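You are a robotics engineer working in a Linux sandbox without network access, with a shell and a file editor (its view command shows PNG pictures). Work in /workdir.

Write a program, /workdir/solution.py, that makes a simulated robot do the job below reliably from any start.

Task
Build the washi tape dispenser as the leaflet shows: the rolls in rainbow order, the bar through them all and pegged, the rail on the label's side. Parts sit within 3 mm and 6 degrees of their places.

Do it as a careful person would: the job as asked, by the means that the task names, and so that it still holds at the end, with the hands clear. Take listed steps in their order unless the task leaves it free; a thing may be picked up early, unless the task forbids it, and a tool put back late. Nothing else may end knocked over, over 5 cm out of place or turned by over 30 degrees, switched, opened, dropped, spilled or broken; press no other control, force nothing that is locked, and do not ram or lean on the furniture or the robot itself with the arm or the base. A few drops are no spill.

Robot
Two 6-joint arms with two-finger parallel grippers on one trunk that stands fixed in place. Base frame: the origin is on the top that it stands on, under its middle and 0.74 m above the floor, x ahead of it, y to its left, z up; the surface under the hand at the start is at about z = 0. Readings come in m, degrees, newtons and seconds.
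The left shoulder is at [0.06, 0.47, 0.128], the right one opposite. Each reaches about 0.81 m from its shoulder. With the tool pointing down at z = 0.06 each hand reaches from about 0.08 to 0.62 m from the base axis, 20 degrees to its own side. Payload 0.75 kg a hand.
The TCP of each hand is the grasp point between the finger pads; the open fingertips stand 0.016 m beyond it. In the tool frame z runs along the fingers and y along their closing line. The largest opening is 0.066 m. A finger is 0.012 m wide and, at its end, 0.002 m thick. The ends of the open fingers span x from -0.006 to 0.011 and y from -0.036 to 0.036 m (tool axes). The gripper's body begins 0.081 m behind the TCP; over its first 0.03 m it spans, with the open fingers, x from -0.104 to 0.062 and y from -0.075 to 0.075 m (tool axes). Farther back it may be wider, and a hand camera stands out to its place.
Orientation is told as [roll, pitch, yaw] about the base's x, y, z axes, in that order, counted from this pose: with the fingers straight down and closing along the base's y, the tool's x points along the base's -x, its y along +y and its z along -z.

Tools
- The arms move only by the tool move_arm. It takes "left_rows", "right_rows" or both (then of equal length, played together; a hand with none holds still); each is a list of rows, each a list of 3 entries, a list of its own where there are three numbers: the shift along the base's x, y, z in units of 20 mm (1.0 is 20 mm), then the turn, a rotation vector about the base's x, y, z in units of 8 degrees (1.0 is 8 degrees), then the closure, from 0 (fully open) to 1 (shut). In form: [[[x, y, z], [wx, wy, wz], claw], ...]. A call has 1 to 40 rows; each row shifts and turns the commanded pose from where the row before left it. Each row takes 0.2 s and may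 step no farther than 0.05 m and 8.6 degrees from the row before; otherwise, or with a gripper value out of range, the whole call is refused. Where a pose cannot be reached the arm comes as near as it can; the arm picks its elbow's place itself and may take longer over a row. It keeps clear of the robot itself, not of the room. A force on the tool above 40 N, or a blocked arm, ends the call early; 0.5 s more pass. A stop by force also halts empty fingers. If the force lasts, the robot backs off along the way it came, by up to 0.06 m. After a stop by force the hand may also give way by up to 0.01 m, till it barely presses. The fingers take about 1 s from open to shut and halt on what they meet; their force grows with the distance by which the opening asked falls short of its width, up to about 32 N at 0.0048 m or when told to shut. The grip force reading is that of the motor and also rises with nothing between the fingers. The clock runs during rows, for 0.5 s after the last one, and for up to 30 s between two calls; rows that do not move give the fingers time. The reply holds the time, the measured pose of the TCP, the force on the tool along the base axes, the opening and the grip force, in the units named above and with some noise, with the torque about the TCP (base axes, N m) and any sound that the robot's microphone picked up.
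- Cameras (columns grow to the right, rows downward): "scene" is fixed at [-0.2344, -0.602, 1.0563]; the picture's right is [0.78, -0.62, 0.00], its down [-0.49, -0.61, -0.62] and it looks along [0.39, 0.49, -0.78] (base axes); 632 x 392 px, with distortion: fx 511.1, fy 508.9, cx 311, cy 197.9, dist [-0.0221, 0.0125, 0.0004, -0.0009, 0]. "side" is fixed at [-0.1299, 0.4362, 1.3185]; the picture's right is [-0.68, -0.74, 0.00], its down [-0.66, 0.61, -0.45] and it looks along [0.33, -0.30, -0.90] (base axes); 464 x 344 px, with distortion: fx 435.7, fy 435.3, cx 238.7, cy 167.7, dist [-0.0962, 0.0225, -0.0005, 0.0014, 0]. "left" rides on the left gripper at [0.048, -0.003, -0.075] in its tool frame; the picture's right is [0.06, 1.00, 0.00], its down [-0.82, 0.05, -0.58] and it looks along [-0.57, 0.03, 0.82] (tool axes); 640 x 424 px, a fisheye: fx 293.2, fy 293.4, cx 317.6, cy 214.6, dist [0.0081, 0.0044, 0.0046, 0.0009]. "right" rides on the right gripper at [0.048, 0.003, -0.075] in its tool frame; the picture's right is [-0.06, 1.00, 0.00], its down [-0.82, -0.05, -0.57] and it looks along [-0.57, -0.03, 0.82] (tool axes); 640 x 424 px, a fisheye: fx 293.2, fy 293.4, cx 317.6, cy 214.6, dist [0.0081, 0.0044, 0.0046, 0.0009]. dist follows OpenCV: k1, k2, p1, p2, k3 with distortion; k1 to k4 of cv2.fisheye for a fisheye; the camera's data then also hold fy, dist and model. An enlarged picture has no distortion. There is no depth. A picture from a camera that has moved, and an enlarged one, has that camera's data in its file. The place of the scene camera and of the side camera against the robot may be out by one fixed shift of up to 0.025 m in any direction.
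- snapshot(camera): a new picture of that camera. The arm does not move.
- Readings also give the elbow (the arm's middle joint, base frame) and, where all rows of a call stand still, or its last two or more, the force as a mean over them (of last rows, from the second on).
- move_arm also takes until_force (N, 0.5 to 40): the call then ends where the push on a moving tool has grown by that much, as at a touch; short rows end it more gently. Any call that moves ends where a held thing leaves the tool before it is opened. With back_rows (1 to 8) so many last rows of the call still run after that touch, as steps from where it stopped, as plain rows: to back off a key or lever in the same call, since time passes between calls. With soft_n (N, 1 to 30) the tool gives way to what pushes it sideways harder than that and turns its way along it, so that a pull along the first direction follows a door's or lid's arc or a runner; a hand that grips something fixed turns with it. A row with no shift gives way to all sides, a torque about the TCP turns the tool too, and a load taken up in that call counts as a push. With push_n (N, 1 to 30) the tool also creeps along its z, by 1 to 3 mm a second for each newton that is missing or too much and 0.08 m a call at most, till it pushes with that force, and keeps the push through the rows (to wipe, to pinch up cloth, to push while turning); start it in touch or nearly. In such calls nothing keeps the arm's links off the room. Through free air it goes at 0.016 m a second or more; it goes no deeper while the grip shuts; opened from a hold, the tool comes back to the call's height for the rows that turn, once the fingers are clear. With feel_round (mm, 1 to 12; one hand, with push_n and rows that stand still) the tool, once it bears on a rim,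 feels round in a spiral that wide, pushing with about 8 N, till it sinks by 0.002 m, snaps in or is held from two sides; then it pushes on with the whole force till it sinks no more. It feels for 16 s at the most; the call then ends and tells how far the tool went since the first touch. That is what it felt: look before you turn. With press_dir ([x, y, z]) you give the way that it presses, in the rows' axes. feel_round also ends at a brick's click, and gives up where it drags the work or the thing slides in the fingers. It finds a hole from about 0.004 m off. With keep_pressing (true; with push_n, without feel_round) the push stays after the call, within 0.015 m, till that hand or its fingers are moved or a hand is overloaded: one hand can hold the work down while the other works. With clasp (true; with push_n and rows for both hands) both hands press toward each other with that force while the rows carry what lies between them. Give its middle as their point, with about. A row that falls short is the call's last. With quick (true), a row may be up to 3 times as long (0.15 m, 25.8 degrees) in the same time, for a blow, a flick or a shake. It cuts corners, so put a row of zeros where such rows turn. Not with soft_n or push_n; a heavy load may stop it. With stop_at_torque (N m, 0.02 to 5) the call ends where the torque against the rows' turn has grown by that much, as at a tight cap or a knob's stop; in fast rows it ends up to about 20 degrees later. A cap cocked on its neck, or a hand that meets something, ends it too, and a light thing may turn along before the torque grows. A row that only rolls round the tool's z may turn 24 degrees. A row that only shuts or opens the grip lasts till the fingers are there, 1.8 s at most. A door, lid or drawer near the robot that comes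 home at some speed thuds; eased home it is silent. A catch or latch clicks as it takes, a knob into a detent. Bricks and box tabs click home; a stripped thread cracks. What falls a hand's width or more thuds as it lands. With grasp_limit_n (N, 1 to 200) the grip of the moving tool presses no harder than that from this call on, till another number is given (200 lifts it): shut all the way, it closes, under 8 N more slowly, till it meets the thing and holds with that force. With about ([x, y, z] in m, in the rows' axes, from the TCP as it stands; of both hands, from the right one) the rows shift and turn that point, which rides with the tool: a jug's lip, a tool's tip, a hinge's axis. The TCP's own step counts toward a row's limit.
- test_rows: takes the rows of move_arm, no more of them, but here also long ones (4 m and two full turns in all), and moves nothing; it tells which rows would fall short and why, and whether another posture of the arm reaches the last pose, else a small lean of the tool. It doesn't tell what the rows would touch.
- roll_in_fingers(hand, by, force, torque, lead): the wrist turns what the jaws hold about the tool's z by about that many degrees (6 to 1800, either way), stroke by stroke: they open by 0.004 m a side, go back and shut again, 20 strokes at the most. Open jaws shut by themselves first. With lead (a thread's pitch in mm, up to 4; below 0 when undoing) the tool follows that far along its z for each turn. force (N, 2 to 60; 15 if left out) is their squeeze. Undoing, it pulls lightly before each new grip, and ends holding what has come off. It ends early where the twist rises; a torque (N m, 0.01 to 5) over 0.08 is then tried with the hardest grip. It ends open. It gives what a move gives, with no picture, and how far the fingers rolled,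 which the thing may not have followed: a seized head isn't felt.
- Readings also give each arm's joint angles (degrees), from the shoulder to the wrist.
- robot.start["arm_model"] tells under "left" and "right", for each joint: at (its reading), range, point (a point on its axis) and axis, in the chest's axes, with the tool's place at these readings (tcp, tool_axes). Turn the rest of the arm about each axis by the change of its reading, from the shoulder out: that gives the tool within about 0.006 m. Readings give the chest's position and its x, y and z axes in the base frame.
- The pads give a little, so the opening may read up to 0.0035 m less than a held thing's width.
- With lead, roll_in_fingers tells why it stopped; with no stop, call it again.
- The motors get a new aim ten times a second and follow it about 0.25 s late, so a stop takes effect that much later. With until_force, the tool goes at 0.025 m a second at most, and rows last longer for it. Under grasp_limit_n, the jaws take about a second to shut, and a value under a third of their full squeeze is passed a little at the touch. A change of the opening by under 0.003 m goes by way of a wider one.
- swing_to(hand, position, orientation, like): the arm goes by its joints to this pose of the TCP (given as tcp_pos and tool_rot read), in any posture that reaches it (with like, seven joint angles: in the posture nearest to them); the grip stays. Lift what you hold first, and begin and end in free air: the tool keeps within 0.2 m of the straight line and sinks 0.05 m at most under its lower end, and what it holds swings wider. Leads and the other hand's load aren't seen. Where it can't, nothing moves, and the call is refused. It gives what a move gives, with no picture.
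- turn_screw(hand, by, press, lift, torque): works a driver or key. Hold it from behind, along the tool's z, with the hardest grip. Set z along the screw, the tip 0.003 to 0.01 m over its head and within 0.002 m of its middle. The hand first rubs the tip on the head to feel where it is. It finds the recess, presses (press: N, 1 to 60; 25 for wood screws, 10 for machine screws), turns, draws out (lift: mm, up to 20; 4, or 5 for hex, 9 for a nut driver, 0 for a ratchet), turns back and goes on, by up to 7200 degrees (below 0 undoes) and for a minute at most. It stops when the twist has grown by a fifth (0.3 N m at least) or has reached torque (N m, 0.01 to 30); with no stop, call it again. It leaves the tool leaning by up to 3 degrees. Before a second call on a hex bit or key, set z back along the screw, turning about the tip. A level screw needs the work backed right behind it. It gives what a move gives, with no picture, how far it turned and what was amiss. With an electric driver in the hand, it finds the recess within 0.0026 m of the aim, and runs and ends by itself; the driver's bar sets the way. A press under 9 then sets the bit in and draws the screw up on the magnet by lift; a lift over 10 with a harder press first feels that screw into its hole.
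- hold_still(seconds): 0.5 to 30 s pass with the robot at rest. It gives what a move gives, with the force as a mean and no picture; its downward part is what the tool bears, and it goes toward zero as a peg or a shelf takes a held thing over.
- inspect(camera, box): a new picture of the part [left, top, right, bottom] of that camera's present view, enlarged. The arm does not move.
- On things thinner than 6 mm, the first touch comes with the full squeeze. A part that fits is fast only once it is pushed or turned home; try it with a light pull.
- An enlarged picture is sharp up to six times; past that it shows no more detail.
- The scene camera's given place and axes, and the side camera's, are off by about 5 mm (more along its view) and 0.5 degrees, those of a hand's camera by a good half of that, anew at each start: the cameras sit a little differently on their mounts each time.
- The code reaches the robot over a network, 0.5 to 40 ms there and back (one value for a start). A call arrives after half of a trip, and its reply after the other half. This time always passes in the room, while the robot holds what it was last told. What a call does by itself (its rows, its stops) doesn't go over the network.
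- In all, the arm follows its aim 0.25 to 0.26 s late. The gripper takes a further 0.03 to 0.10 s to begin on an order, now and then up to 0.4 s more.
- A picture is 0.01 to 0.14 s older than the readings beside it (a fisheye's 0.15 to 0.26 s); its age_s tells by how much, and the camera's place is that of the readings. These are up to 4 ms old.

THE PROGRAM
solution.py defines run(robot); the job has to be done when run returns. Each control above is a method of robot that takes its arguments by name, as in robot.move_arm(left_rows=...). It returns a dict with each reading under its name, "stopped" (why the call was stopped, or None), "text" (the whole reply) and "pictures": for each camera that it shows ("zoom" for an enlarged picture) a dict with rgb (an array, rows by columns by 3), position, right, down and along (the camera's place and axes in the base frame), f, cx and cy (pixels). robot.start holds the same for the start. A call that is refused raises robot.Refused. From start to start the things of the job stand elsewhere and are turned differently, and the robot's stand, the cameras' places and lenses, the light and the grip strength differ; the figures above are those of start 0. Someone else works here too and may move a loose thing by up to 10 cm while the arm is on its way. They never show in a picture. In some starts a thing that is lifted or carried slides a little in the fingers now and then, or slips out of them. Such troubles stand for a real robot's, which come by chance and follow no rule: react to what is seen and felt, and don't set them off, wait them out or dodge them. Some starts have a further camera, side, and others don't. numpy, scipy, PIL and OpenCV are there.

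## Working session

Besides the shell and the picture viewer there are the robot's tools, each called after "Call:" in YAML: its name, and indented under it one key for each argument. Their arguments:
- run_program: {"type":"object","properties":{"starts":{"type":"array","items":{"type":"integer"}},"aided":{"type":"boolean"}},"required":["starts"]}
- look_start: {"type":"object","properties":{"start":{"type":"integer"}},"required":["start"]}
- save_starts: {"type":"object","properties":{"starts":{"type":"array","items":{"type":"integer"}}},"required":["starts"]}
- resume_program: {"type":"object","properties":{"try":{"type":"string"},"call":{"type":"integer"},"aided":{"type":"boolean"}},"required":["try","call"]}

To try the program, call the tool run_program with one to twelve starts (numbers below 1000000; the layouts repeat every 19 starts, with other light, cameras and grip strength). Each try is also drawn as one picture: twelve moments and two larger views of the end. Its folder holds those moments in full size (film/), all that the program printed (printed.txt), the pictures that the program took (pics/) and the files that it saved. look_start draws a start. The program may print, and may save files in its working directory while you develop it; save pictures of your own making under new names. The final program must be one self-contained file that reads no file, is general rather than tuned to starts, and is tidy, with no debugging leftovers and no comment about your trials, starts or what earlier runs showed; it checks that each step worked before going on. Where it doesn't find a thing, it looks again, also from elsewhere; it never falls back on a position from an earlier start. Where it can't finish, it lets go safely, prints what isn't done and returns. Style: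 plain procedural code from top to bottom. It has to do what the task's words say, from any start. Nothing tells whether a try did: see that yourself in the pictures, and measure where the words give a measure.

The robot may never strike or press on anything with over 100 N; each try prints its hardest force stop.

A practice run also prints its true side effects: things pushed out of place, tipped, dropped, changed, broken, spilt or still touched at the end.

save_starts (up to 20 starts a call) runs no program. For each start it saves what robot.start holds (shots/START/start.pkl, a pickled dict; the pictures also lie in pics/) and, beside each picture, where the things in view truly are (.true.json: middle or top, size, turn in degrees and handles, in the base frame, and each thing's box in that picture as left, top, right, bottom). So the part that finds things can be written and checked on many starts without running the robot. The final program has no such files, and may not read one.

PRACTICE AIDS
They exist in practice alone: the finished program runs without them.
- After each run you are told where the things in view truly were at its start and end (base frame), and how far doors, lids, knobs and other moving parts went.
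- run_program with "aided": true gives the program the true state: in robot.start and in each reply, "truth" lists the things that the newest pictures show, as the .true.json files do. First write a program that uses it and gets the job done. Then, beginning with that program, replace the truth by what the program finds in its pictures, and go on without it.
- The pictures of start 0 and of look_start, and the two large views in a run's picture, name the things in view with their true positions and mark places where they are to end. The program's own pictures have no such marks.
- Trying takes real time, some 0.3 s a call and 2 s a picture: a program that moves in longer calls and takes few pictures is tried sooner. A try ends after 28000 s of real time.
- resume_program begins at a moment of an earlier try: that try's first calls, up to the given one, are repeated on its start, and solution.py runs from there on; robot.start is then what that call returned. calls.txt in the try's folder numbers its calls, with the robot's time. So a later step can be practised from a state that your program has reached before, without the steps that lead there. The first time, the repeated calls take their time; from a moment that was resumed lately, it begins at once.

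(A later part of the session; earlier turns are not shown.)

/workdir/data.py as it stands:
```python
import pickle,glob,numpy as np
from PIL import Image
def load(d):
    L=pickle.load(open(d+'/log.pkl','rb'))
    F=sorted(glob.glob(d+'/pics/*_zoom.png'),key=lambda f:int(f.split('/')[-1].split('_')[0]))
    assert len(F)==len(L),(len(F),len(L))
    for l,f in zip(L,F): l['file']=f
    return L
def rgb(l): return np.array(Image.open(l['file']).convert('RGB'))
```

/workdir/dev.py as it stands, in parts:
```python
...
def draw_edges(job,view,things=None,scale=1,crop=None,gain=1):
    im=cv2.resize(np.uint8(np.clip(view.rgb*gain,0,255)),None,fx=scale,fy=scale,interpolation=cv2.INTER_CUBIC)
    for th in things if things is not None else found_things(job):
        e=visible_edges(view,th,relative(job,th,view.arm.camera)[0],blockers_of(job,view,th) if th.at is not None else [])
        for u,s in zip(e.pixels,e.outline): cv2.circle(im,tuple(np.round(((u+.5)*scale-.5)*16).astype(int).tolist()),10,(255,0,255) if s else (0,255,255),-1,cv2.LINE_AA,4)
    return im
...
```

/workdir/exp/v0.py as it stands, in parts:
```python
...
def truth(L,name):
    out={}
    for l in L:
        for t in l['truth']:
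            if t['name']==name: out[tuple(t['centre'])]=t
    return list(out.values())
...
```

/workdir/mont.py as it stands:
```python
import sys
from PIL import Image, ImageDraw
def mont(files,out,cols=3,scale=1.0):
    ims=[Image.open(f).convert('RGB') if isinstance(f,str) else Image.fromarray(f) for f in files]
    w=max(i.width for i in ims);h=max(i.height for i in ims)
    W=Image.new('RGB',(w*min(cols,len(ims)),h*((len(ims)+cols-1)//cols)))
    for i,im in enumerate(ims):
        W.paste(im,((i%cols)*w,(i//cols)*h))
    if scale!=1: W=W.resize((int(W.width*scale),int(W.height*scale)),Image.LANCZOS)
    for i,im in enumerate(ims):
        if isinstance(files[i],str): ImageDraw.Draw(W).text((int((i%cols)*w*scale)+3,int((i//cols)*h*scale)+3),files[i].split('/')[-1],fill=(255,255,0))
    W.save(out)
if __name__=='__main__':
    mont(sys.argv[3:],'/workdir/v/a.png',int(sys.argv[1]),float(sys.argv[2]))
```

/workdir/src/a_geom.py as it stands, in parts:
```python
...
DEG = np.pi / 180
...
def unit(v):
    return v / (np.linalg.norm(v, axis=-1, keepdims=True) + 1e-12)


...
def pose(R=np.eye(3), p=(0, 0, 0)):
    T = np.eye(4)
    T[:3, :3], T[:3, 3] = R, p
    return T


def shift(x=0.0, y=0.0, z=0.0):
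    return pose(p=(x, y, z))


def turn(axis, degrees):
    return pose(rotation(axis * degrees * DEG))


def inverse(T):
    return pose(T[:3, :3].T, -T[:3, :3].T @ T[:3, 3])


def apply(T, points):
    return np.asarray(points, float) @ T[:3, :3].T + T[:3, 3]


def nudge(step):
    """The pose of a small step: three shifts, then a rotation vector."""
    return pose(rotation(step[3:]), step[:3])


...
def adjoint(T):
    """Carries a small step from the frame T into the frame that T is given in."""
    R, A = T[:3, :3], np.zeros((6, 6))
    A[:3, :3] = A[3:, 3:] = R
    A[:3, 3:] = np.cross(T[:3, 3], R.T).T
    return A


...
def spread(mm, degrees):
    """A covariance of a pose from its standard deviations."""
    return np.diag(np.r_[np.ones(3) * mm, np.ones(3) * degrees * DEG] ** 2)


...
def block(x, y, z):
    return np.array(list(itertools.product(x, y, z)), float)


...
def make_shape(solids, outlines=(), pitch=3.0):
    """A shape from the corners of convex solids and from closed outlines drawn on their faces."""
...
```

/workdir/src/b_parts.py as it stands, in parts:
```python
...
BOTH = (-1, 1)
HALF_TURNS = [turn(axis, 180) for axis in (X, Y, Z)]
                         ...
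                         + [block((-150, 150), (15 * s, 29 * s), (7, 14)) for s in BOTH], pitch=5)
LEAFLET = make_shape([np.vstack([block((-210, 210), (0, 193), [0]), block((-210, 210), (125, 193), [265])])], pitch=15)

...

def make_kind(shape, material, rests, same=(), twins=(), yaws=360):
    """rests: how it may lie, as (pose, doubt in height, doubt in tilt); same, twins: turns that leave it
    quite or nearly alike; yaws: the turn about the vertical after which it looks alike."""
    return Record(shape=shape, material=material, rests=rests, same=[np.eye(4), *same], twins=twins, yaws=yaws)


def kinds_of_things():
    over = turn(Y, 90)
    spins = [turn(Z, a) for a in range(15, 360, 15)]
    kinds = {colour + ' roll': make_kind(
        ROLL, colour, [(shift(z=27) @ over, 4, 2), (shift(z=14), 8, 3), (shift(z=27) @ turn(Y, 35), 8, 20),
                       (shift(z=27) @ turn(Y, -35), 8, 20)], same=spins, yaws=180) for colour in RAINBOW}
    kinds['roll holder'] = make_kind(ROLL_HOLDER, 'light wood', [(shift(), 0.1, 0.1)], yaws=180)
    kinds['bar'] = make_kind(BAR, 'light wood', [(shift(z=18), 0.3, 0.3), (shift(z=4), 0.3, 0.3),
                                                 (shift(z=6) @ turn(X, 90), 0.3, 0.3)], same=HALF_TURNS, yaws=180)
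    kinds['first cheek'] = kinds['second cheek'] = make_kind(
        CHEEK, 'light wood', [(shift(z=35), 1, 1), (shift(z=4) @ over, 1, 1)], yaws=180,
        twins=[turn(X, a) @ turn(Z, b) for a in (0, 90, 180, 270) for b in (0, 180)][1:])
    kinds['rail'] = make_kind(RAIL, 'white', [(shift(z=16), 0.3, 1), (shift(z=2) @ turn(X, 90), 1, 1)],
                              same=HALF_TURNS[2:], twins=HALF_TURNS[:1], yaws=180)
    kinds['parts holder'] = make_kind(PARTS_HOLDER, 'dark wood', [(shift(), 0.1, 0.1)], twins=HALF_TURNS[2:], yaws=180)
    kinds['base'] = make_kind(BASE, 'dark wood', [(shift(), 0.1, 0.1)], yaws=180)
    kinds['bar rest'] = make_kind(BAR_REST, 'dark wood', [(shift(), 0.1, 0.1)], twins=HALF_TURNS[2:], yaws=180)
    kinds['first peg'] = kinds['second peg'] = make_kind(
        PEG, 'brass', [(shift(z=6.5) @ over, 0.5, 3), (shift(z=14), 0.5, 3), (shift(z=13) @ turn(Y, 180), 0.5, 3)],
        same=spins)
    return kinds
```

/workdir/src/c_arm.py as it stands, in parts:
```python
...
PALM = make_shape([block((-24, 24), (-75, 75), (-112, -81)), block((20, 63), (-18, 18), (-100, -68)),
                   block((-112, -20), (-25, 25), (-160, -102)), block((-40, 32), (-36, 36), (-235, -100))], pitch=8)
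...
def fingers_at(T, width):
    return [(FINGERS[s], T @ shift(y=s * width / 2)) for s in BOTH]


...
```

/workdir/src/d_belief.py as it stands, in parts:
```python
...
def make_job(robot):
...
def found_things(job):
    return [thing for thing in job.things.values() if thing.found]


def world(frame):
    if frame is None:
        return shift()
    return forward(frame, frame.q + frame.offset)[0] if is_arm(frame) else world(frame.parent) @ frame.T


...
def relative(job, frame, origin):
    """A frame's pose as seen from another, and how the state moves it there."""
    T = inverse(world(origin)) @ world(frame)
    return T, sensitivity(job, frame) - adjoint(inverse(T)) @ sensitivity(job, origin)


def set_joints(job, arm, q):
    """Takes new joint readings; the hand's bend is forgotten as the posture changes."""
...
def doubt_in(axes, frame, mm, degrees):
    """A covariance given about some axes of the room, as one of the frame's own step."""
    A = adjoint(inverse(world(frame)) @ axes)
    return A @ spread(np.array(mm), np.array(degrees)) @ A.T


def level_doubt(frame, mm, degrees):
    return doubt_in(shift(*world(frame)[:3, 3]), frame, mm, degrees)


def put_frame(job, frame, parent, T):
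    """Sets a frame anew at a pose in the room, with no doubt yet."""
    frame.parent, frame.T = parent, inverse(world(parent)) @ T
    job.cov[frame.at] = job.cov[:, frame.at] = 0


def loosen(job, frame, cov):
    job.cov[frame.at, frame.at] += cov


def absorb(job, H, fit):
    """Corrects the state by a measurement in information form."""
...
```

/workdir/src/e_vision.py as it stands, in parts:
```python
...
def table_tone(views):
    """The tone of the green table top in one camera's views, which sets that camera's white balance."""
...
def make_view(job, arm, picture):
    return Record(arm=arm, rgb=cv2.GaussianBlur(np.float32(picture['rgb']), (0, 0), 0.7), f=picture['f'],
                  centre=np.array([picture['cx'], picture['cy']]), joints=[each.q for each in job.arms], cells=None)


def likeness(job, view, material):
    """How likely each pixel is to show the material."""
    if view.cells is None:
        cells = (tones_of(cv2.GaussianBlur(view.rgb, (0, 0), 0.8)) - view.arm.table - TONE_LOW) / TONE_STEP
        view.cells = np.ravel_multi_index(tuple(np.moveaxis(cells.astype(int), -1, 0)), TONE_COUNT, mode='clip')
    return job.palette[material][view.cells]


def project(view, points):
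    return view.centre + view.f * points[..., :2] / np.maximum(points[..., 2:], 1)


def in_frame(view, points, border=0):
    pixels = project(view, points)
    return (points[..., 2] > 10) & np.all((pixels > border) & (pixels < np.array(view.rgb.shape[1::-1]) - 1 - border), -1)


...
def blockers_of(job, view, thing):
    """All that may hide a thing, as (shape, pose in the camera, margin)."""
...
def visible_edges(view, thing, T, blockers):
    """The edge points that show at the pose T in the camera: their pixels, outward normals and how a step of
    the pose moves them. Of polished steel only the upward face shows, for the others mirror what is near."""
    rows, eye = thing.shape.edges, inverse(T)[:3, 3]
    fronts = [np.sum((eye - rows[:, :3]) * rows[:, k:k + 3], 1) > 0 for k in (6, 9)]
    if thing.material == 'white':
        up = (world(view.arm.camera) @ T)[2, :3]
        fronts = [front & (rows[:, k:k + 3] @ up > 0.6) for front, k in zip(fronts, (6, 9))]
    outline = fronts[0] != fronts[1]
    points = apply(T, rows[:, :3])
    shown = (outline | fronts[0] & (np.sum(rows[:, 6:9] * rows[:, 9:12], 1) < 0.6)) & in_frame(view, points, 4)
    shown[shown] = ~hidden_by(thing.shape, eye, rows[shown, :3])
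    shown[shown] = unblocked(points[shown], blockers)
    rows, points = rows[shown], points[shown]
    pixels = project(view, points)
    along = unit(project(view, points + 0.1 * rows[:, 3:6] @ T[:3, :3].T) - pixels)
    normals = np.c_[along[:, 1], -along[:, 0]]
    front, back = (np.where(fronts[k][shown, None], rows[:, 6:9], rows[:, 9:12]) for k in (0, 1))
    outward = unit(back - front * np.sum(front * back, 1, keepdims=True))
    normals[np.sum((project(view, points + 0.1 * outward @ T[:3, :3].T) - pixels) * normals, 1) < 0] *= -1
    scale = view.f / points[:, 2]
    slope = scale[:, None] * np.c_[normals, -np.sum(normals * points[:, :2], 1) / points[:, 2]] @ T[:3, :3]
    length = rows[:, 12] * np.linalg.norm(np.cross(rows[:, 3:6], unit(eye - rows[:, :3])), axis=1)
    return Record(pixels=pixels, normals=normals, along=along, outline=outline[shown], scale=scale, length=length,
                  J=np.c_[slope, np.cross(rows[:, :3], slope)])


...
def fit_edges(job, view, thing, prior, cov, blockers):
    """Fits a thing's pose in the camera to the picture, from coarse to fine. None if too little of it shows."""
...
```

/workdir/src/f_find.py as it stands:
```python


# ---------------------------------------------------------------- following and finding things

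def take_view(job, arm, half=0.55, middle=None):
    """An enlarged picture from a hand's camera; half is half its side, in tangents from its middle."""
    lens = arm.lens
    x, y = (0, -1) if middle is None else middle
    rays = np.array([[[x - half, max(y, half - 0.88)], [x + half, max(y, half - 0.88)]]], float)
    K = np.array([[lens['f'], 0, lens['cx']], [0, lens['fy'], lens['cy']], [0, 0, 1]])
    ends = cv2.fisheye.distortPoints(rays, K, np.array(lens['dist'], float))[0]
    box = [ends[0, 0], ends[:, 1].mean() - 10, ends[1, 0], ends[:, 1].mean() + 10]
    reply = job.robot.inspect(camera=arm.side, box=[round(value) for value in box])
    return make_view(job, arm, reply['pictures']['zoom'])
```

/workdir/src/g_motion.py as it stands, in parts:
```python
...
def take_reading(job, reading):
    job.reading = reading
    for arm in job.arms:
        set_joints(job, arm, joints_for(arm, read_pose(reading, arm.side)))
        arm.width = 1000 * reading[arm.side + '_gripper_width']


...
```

View /workdir/v/a.png

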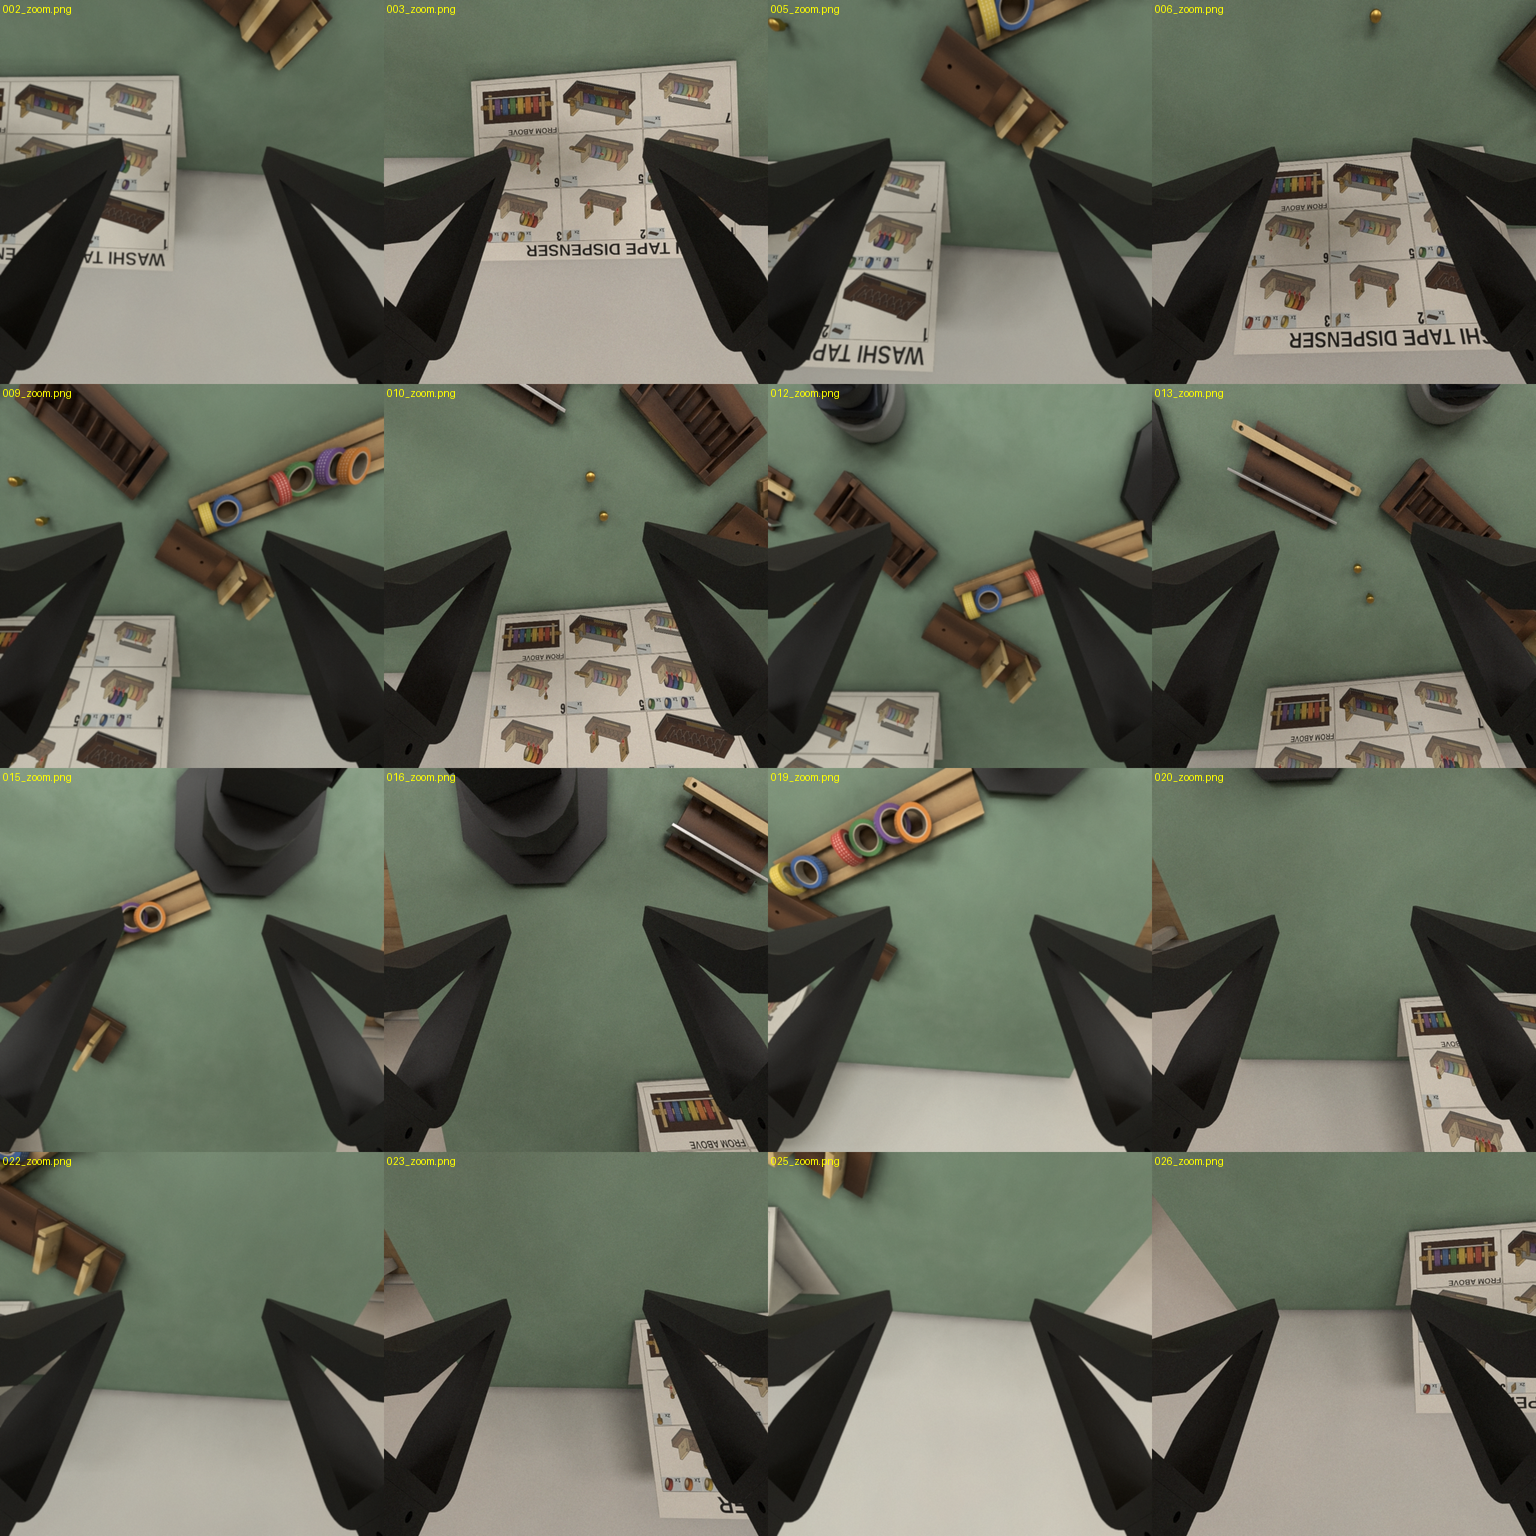

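```bash
cd /workdir; cat >> src/f_find.py <<'EOF'


def recall(job, view):
    for arm, q in zip(job.arms, view.joints):
        set_joints(job, arm, q)


def is_good(fit):
    return fit is not None and fit.support > 0.55 and fit.colour > 0.45


def slacks_of(job, thing):
    """How far a thing may have shifted unseen: as a rule, and at the worst."""
    for arm in job.arms:
        if thing.parent is arm.tool:
            pads = world(arm.tool) @ shift(z=9)
            return (doubt_in(pads, thing, (0.4, 0.05, 0.4), (0.3, 0.8, 0.2)),
                    doubt_in(pads, thing, (4, 0.3, 4), (2, 9, 2)))
    if thing.parent is not None:
        return (level_doubt(thing, 0.05, 0.1),)
    return (level_doubt(thing, (0.2, 0.2, 0.02), (0.02, 0.02, 0.12)),
            level_doubt(thing, (5, 5, 0.1), (0.1, 0.1, np.degrees(4 / thing.shape.radius))))


def track(job, view, thing):
    """Corrects a thing's pose from a view. True if it is seen, False if it isn't there, None if it can't show."""
    T, H = relative(job, thing, view.arm.camera)
    if not in_frame(view, apply(T, thing.shape.points)).any():
        return None
    blockers, best = blockers_of(job, view, thing), None
    for slack in slacks_of(job, thing):
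        fit = fit_edges(job, view, thing, T, H @ job.cov @ H.T + slack, blockers)
        if fit is None or fit.length < 0.8 * thing.shape.radius:
            break
        fit.slack = slack
        if best is None or fit.evidence > best.evidence + 0.12 * best.length and fit.support > 0.7:
            best = fit
        if is_good(fit) and fit.support > 0.85 or fit.length < 2 * thing.shape.radius:
            break
    if is_good(best):
        loosen(job, thing, best.slack)
        absorb(job, H, best)
        return True
    return False if best is not None and best.length > 2 * thing.shape.radius else None


def rival_fits(job, view, thing):
    """Fits of a thing as it is believed to lie and turned in each way that looks nearly the same."""
    T, H = relative(job, thing, view.arm.camera)
    cov, blockers = H @ job.cov @ H.T + spread(0.3, 0.2), blockers_of(job, view, thing)
    return [fit_edges(job, view, thing, T @ twin, adjoint(inverse(twin)) @ cov @ adjoint(inverse(twin)).T, blockers)
            for twin in [shift(), *thing.twins]]


def turn_over(job, thing, twin):
    """Renames a thing's axes without changing what is known of its pose."""
    A = adjoint(inverse(twin))
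    thing.T = thing.T @ twin
    job.cov[thing.at] = A @ job.cov[thing.at]
    job.cov[:, thing.at] = job.cov[:, thing.at] @ A.T


def choose_twin(job, views, thing):
    """Settles which way round a nearly symmetric thing lies. Returns the lead of the winner, in mm of edge."""
    votes = np.zeros(1 + len(thing.twins))
    for view in views:
        recall(job, view)
        if track(job, view, thing) and thing.twins:
            fits = rival_fits(job, view, thing)
            if all(fits):
                votes += [fit.evidence for fit in fits]
    turn_over(job, thing, [shift(), *thing.twins][np.argmax(votes)])
    return np.ptp(np.sort(votes)[-2:])


MAP_CELL, MAP_CORNER, MAP_SIZE = 1.5, np.array([-120.0, -690.0]), (600, 920)


def on_table(view, image, beyond):
    """An image of a view thrown onto the table top, as a map."""
    T = inverse(world(view.arm.camera)) @ shift(*MAP_CORNER)
    K = np.array([[view.f, 0, view.centre[0]], [0, view.f, view.centre[1]], [0, 0, 1]])
    warp = K @ T[:3, [0, 1, 3]] * [MAP_CELL, MAP_CELL, 1]
    flat = cv2.warpPerspective(image, warp, MAP_SIZE, flags=cv2.INTER_LINEAR | cv2.WARP_INVERSE_MAP, borderValue=beyond)
    depth = warp[2, 0] * np.arange(MAP_SIZE[0]) + warp[2, 1] * np.arange(MAP_SIZE[1])[:, None] + warp[2, 2]
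    return np.where((depth > 0) & (depth < 600), flat, np.float32(beyond))


def covered_by(view, bodies, margin):
    """The pixels of a view that a list of (shape, pose in the room) covers."""
    mask, to_camera = np.zeros(view.rgb.shape[:2], np.uint8), inverse(world(view.arm.camera))
    for shape, T in bodies:
        for corners in shape.solids:
            points = apply(to_camera @ T, corners)
            front, back = points[points[:, 2] > 5], points[points[:, 2] <= 5, None]
            if len(front):
                cuts = front + (back - front) * (front[:, 2:] - 5) / (front[:, 2:] - back[..., 2:])
                pixels = project(view, np.vstack([front, *cuts]))
                cv2.fillConvexPoly(mask, cv2.convexHull(pixels.round().astype(np.int32)), 1)
    return cv2.dilate(mask, np.ones((2 * margin + 1,) * 2)) > 0


def stencil(thing, T, eye):
    """A thing's shadow on the table from the eye, as a filter for the map: its area counts, a rim round it
    counts against. Also gives where the filter's corner lies."""
    solids = [apply(T, corners) for corners in thing.shape.solids]
    if thing.polished:
        top = max(corners[:, 2].max() for corners in solids)
        solids = [np.vstack(solids)[np.vstack(solids)[:, 2] > top - 1]]
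    shadows = [(eye + (corners - eye) * eye[2] / (eye[2] - corners[:, 2:]))[:, :2] for corners in solids]
    rim = 3 + int(thing.shape.radius / 30)
    corner = np.vstack(shadows).min(0) - rim * MAP_CELL
    mask = np.zeros(((np.vstack(shadows).max(0) - corner) / MAP_CELL + rim + 2).astype(int)[::-1], np.float32)
    for shadow in shadows:
        cv2.fillConvexPoly(mask, cv2.convexHull(((shadow - corner) / MAP_CELL).round().astype(np.int32)), 1)
    ring = cv2.dilate(mask, np.ones((2 * rim + 1,) * 2)) - cv2.dilate(mask, np.ones((3, 3)))
    return mask / mask.sum() - ring / ring.sum(), corner


def best_place(flat, box, thing, T, eye):
    """Slides a thing over a box (left, top, width, height) of a map. Returns the best score and that pose."""
    weights, corner = stencil(thing, T, eye)
    size = np.array(weights.shape[::-1])
    extra = np.maximum(size - box[2:], size // 4) + 2
    window = cv2.getRectSubPix(flat, tuple((box[2:] + 2 * extra).tolist()), tuple((box[:2] + (box[2:] - 1) / 2).tolist()))
    _, score, _, at = cv2.minMaxLoc(cv2.matchTemplate(window, weights, cv2.TM_CCORR))
    moved = MAP_CORNER + MAP_CELL * (box[:2] - extra + at) - corner
    return score, shift(*moved * (1 - apply(T, thing.shape.middle)[2] / eye[2])) @ T


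def guesses(job, view, thing):
    """Where a view has patches of the thing's colour and outline that no known thing accounts for."""
    mix_ups = [{thing.material}, {'brass', 'yellow'}, {'brass', 'orange'}]
    own, others = likeness(job, view, thing.material), [each for each in found_things(job) if each is not thing]
    alike = [(each.shape, world(each)) for each in others if {each.material, thing.material} in mix_ups
             or each.name == 'leaflet']
    for arm in job.arms:
        alike += fingers_at(world(arm.tool), arm.width) + [(PALM, world(arm.tool))] * (arm is not view.arm)
    hidden = covered_by(view, alike + job.fixtures, 3)
    own = np.where(hidden, np.float32(0), own)
    hidden |= covered_by(view, [(each.shape, world(each)) for each in others], 0)
    flat, eye = on_table(view, np.maximum(own, np.float32(0.35) * hidden), 0.35), world(view.arm.camera)[:3, 3]
    patches = cv2.morphologyEx(np.uint8(flat > 0.55), cv2.MORPH_CLOSE, np.ones((5, 5)))
    _, _, boxes, middles = cv2.connectedComponentsWithStats(patches)
    least = 0.2 * np.prod(np.sort(thing.shape.high - thing.shape.low)[[0, 2]]) / MAP_CELL ** 2
    for k in 1 + np.argsort(-boxes[1:, 4])[:4]:
        for rest in thing.rests if boxes[k, 4] > least else []:
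            spot = MAP_CORNER + MAP_CELL * middles[k]
            spot += (eye[:2] - spot) * apply(rest[0], thing.shape.middle)[2] / eye[2]
            tries = [best_place(flat, boxes[k, :4], thing, shift(*spot) @ turn(Z, yaw) @ rest[0], eye)
                     for yaw in np.arange(0, thing.yaws, np.clip(400 / thing.shape.radius, 4, 20))]
            score, T = max(tries, key=lambda each: each[0])
            yield Record(score=score, T=T, view=view, rest=rest)


def assume(job, thing, guess):
    """Puts a thing where a guess has it and fits it to the guess's view."""
    recall(job, guess.view)
    put_frame(job, thing, None, guess.T)
    _, height, tilt = guess.rest
    turning = np.clip(500 / thing.shape.radius, 4, 20)
    loosen(job, thing, level_doubt(thing, (0, 0, height), (tilt, tilt, 0)))
    T, H = relative(job, thing, guess.view.arm.camera)
    toward = unit(inverse(T)[:3, 3])
    ranging = np.eye(6)
    ranging[:3, :3] = np.outer(toward, guess.T[2, :3]) / (toward @ guess.T[2, :3])
    cov = ranging @ H @ job.cov @ H.T @ ranging.T + level_doubt(thing, (3, 3, 0), (0, 0, turning))
    fit = fit_edges(job, guess.view, thing, T, cov, blockers_of(job, guess.view, thing))
    loosen(job, thing, level_doubt(thing, (60, 60, 0), (0, 0, 20)))
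    return fit, H


def find(job, views, thing):
    """Looks for a thing in some views and enters it into the filter. True if it was found."""
    tries = []
    for view in views:
        recall(job, view)
        tries += [guess for guess in guesses(job, view, thing) if guess.score > 0.3]
    tries = sorted(tries, key=lambda guess: -guess.score)[:10]
    for guess in tries:
        fit, _ = assume(job, thing, guess)
        sound = is_good(fit) and fit.length > 2 * thing.shape.radius and fit.contrast > 0.15
        guess.score = guess.score + fit.support - 0.004 * guess.rest[2] if sound else 0
    best = max(tries, key=lambda guess: guess.score, default=None)
    thing.found, thing.missed = best is not None and best.score > 1.1, False
    if thing.found:
        fit, H = assume(job, thing, best)
        absorb(job, H, fit)
        choose_twin(job, views, thing)
    take_reading(job, job.reading)
    return thing.found


def find_leaflet(job, views):
    """The leaflet stands where no view shows the table."""
    leaflet, table = job.things['leaflet'], 0
    for view in views:
        recall(job, view)
        table = np.maximum(table, on_table(view, cv2.blur(likeness(job, view, 'table'), (5, 5)), 0))
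    box = np.array([340, 130, 200, 660])
    _, T = max((best_place(1 - table, box, leaflet, turn(Z, yaw), 1e6 * Z) for yaw in range(-125, -50, 5)),
               key=lambda each: each[0])
    put_frame(job, leaflet, None, T)
    loosen(job, leaflet, level_doubt(leaflet, (15, 15, 0.3), (0.3, 0.3, 4)))
    leaflet.found = True
    choose_twin(job, views, leaflet)
    take_reading(job, job.reading)
EOF
python3 - <<'EOF'
import re
p='/workdir/src/b_parts.py';s=open(p).read()
s=s.replace("LEAFLET = make_shape([np.vstack([block((-210, 210), (0, 193), [0]), block((-210, 210), (125, 193), [265])])], pitch=15)","LEAFLET = make_shape([np.vstack([block((-210, 210), (-96, 96), [0]), block((-210, 210), [0], [265])])], pitch=10)")
s=s.replace("twins=(), yaws=360):","twins=(), yaws=360, polished=False):").replace("twins=twins, yaws=yaws)","twins=twins, yaws=yaws,\n                  polished=polished)")
s=s.replace("twins=HALF_TURNS[:1], yaws=180)","twins=HALF_TURNS[:1], yaws=180, polished=True)").replace("    return kinds","    kinds['leaflet'] = make_kind(LEAFLET, 'white', [])\n    return kinds")
open(p,'w').write(s)
p='/workdir/src/e_vision.py';s=open(p).read()
s=s.replace("thing.material == 'white'","thing.polished");open(p,'w').write(s)
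EOF
cat >> dev.py <<'EOF'
def calls(d):
    out=[];f=open(d+'/calls.pkl','rb')
    while True:
        try: out.append(pickle.load(f))
        except Exception: return out
def picture(d,C,i): return dict(C[i][2]['pictures']['zoom'],rgb=np.array(Image.open(f'{d}/pics/{i:03d}_zoom.png').convert('RGB')))
def survey_job(d):
    C=calls(d);job=make_job(Record(start=C[0][2]));V=[];job.truth={}
    for i,(n,kw,r) in enumerate(C):
        if n=='move_arm': take_reading(job,r)
        if n=='inspect':
            V.append(make_view(job,job.arms[kw['camera']=='right'],picture(d,C,i)));V[-1].reading=job.reading;V[-1].n=i
        for t in r.get('truth') or []: job.truth[t['name'],tuple(t['centre'])]=t
    for a in job.arms: a.table=table_tone([v for v in V[:16] if v.arm is a])
    return job,V
TN={'roll':'dotted tape roll','holder':None,'bar':'spindle bar','cheek':'end cheek','rail':'notched rail','base':'dispenser base','rest':None,'peg':'lock peg','leaflet':None}
def truth_of(truths,th):
    name=TN[th.name.split()[-1]] or th.name;p=apply(world(th),th.shape.middle)
    c=[t for t in truths if t['name']==name]
    if not c: return None,None
    t=min(c,key=lambda t:np.linalg.norm(np.array(t['centre'])*1000-p));return t,p-np.array(t['centre'])*1000
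EOF
cat > t_fing.py <<'EOF'
from dev import *
job,V=survey_job('runs/013_start19');ims=[]
for v in V[16:]:
    take_reading(job,v.reading)
    F=[Record(shape=s,T=T,parent=v.arm.tool,at=None,polished=False,material='black') for s,T in fingers_at(shift(),v.arm.width)]
    if v.arm.side=='left': ims.append(draw_edges(job,v,F,gain=1.8));print(v.arm.width,v.f,v.centre)
mont([ims[i] for i in (0,2,4,1,3,5)],'v/a.png',3,.8)
EOF
python3 t_fing.py
```

```text
Traceback (most recent call last):
  File "/workdir/t_fing.py", line 2, in <module>
    job,V=survey_job('runs/013_start19');ims=[]
          ~~~~~~~~~~^^^^^^^^^^^^^^^^^^^^
  File "/workdir/dev.py", line 34, in survey_job
    V.append(make_view(job,job.arms[kw['camera']=='right'],picture(d,C,i)));V[-1].reading=job.reading;V[-1].n=i
                                                           ~~~~~~~^^^^^^^
  File "/workdir/dev.py", line 28, in picture
    def picture(d,C,i): return dict(C[i][2]['pictures']['zoom'],rgb=np.array(Image.open(f'{d}/pics/{i:03d}_zoom.png').convert('RGB')))
                                                                             ~~~~~~~~~~^^^^^^^^^^^^^^^^^^^^^^^^^^^^^^
FileNotFoundError: [Errno 2] No such file or directory: 'runs/013_start19/pics/011_zoom.png'
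```

View /workdir/v/a.png

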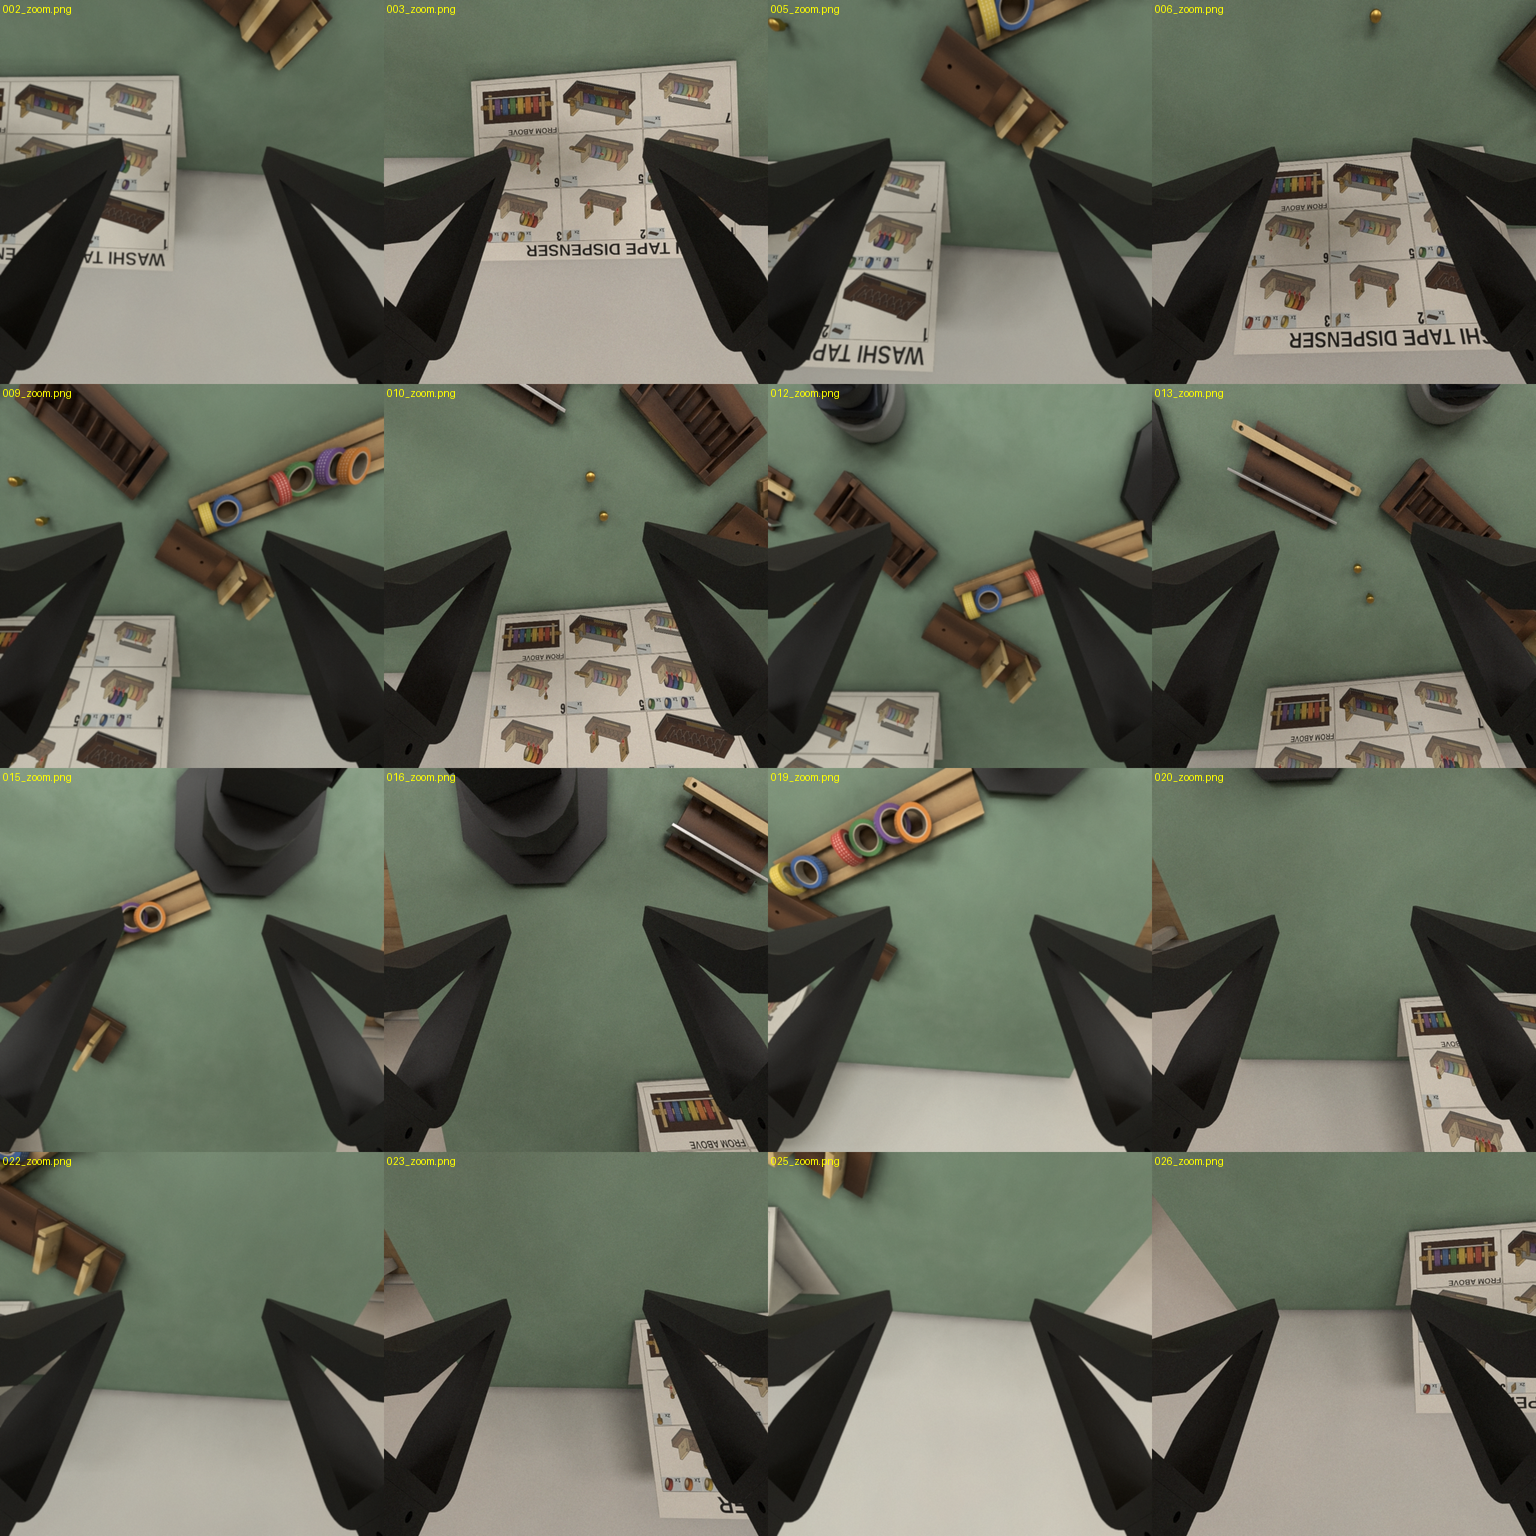

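```bash
cd /workdir; rm v/a.png; sed -n 7,12p runs/013_start19/calls.txt | cut -c1-150; python3 - <<'EOF'
p='/workdir/dev.py';s=open(p).read()
s=s.replace("""def picture(d,C,i): return dict(C[i][2]['pictures']['zoom'],rgb=np.array(Image.open(f'{d}/pics/{i:03d}_zoom.png').convert('RGB')))""",
"""def picfile(d,C,i): return sorted(glob.glob(d+'/pics/*_zoom.png'),key=lambda f:int(f.split('/')[-1].split('_')[0]))[sum(c[0]=='inspect' for c in C[:i])]
def picture(d,C,i): return dict(C[i][2]['pictures']['zoom'],rgb=np.array(Image.open(picfile(d,C,i)).convert('RGB')))""")
open(p,'w').write(s)
EOF
python3 t_fing.py
```

```text
7 4.4 s move_arm
8 4.5 s inspect
9 4.5 s inspect
10 5.8 s move_arm
11 5.8 s inspect
12 5.9 s inspect
66.0 709.9 [320.2 458.6]
66.0 354.7 [320.1 313.4]
36.1 709.9 [320.2 458.6]
36.1 354.7 [320.1 313.4]
7.9 709.9 [320.2 458.6]
7.9 354.7 [320.1 313.4]
```

View /workdir/v/a.png

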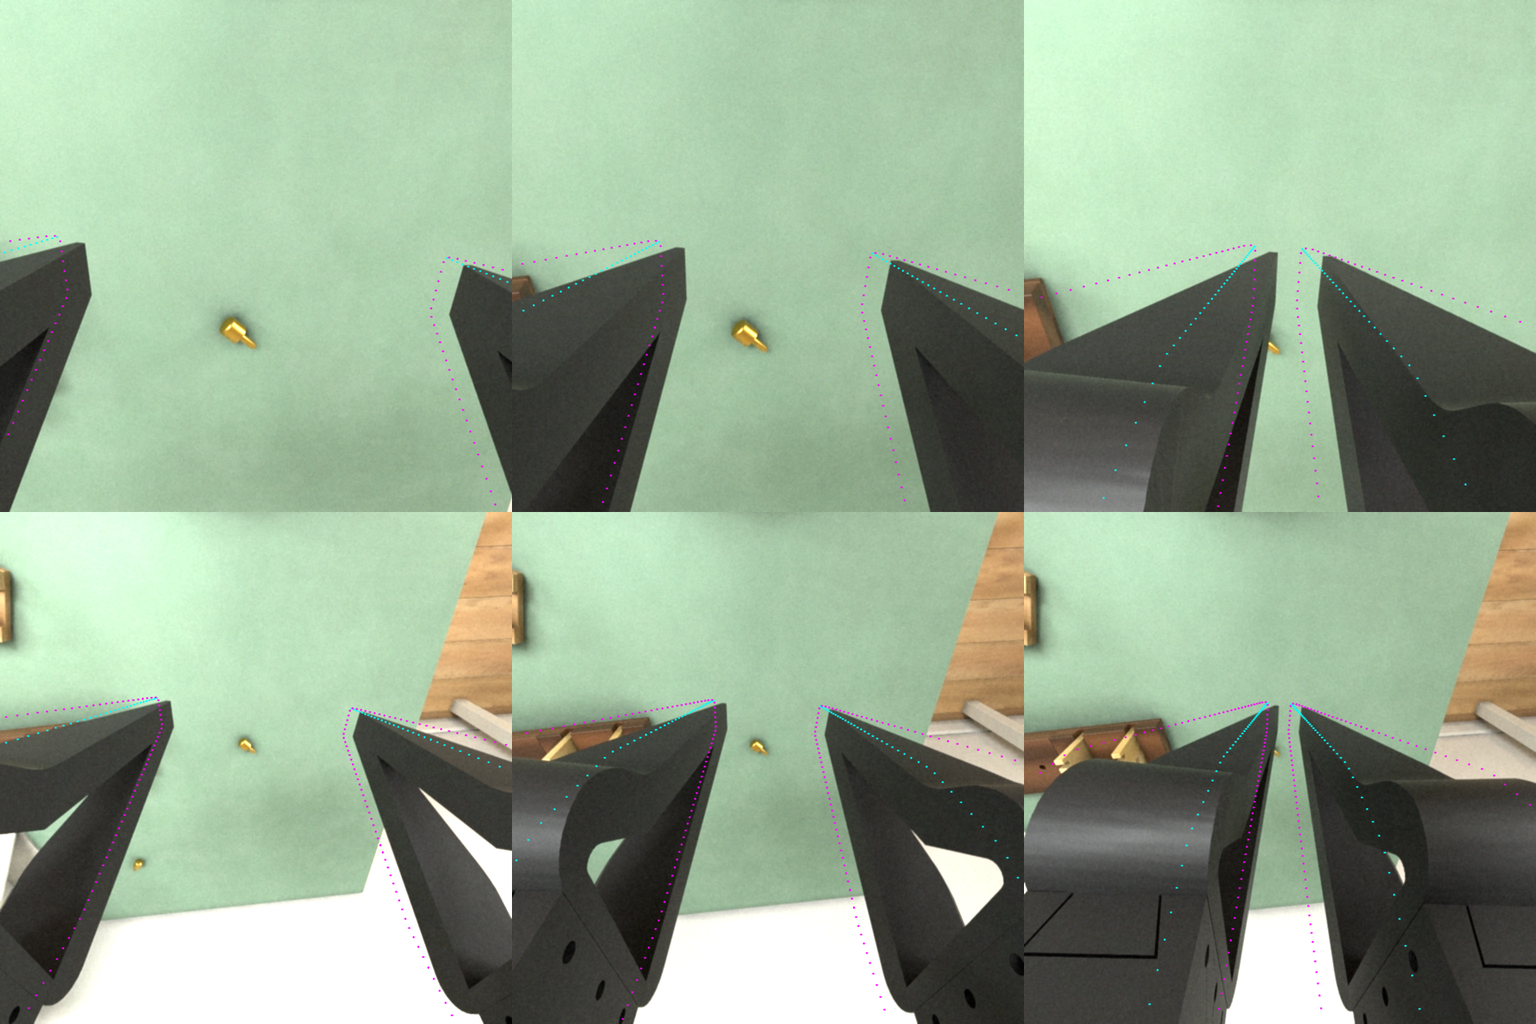

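```bash
cd /workdir; rm v/a.png; cat > t_fing2.py <<'EOF'
from dev import *
from scipy.ndimage import map_coordinates
cams=[]
for d in sorted(glob.glob('runs/013_*')):
    job,V=survey_job(d)
    for a in job.arms:
        L=[]
        for v in V[16:]:
            if v.arm is a:
                take_reading(job,v.reading);g=v.rgb[...,1];m=np.uint8(g<(np.exp(a.table[2])-6+32)/2)
                sd=cv2.distanceTransform(1-m,cv2.DIST_L2,5)-cv2.distanceTransform(m,cv2.DIST_L2,5);sd-=np.sign(sd)*.5
                L.append((Record(f=v.f,centre=v.centre),cv2.GaussianBlur(sd,(0,0),1),a.width))
        cams.append((a.camera.T,L))
def lines(p,s):
    x0,x1,y0,t,X0,X1,Y0,Y1=p
    A=np.array([[X0,Y0,-30],[x0,y0,16],[x1,y0,16],[x1,y0+t,16],[X1,Y1,-30]])*[1,s,1]
    return np.vstack([np.linspace(A[0],A[1],14)[:-1],np.linspace(A[1],A[2],8)[1:-1],np.linspace(A[2],A[3],4)[1:-1],np.linspace(A[3],A[4],20)[1:14]])
def res(x):
    R=[]
    for k,(T,L) in enumerate(cams):
        m=x[8+6*k:14+6*k];C=inverse(shift(*m[:3])@T@nudge(np.r_[0,0,0,m[3:]*DEG]))
        for v,sd,w in L:
            u=project(v,apply(C,np.vstack([lines(x[:8],s)+[0,s*w/2,0] for s in BOTH])))
            R.append(map_coordinates(sd,u.T[::-1],order=1)*np.all((u>3)&(u<636),1))
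        R.append(m/[2.5,2.5,2.5,.25,.25,.25]*.7)
    return np.concatenate(R)
x=np.r_[-3,8,0,1.5,-17,20,4,17,np.zeros(6*len(cams))]
for fs in (20,4,1): x=least_squares(res,x,loss='cauchy',f_scale=fs,diff_step=None,jac=lambda x:np.array([(res(x+e*.02)-r)/.02 for r in [res(x)] for e in np.eye(len(x))]).T,max_nfev=8).x
print(x[:8],np.median(abs(res(x))));M=x[8:].reshape(-1,6);print(M.mean(0),M.std(0),M[::2].mean(0),M[1::2].mean(0))
EOF
time python3 t_fing2.py
```

```text
[ -0.68   9.36  -0.05   1.56 -17.3   18.45   4.55  21.7 ] 0.19925017654895782
[ 0.51 -0.32  0.63  0.3  -0.01  0.07] [2.55 1.74 3.39 0.19 0.22 0.19] [ 0.   -0.12  2.59  0.27  0.13  0.04] [ 1.01 -0.51 -1.34  0.32 -0.15  0.11]
real	0m40.217s
user	0m43.107s
sys	0m0.644s
```

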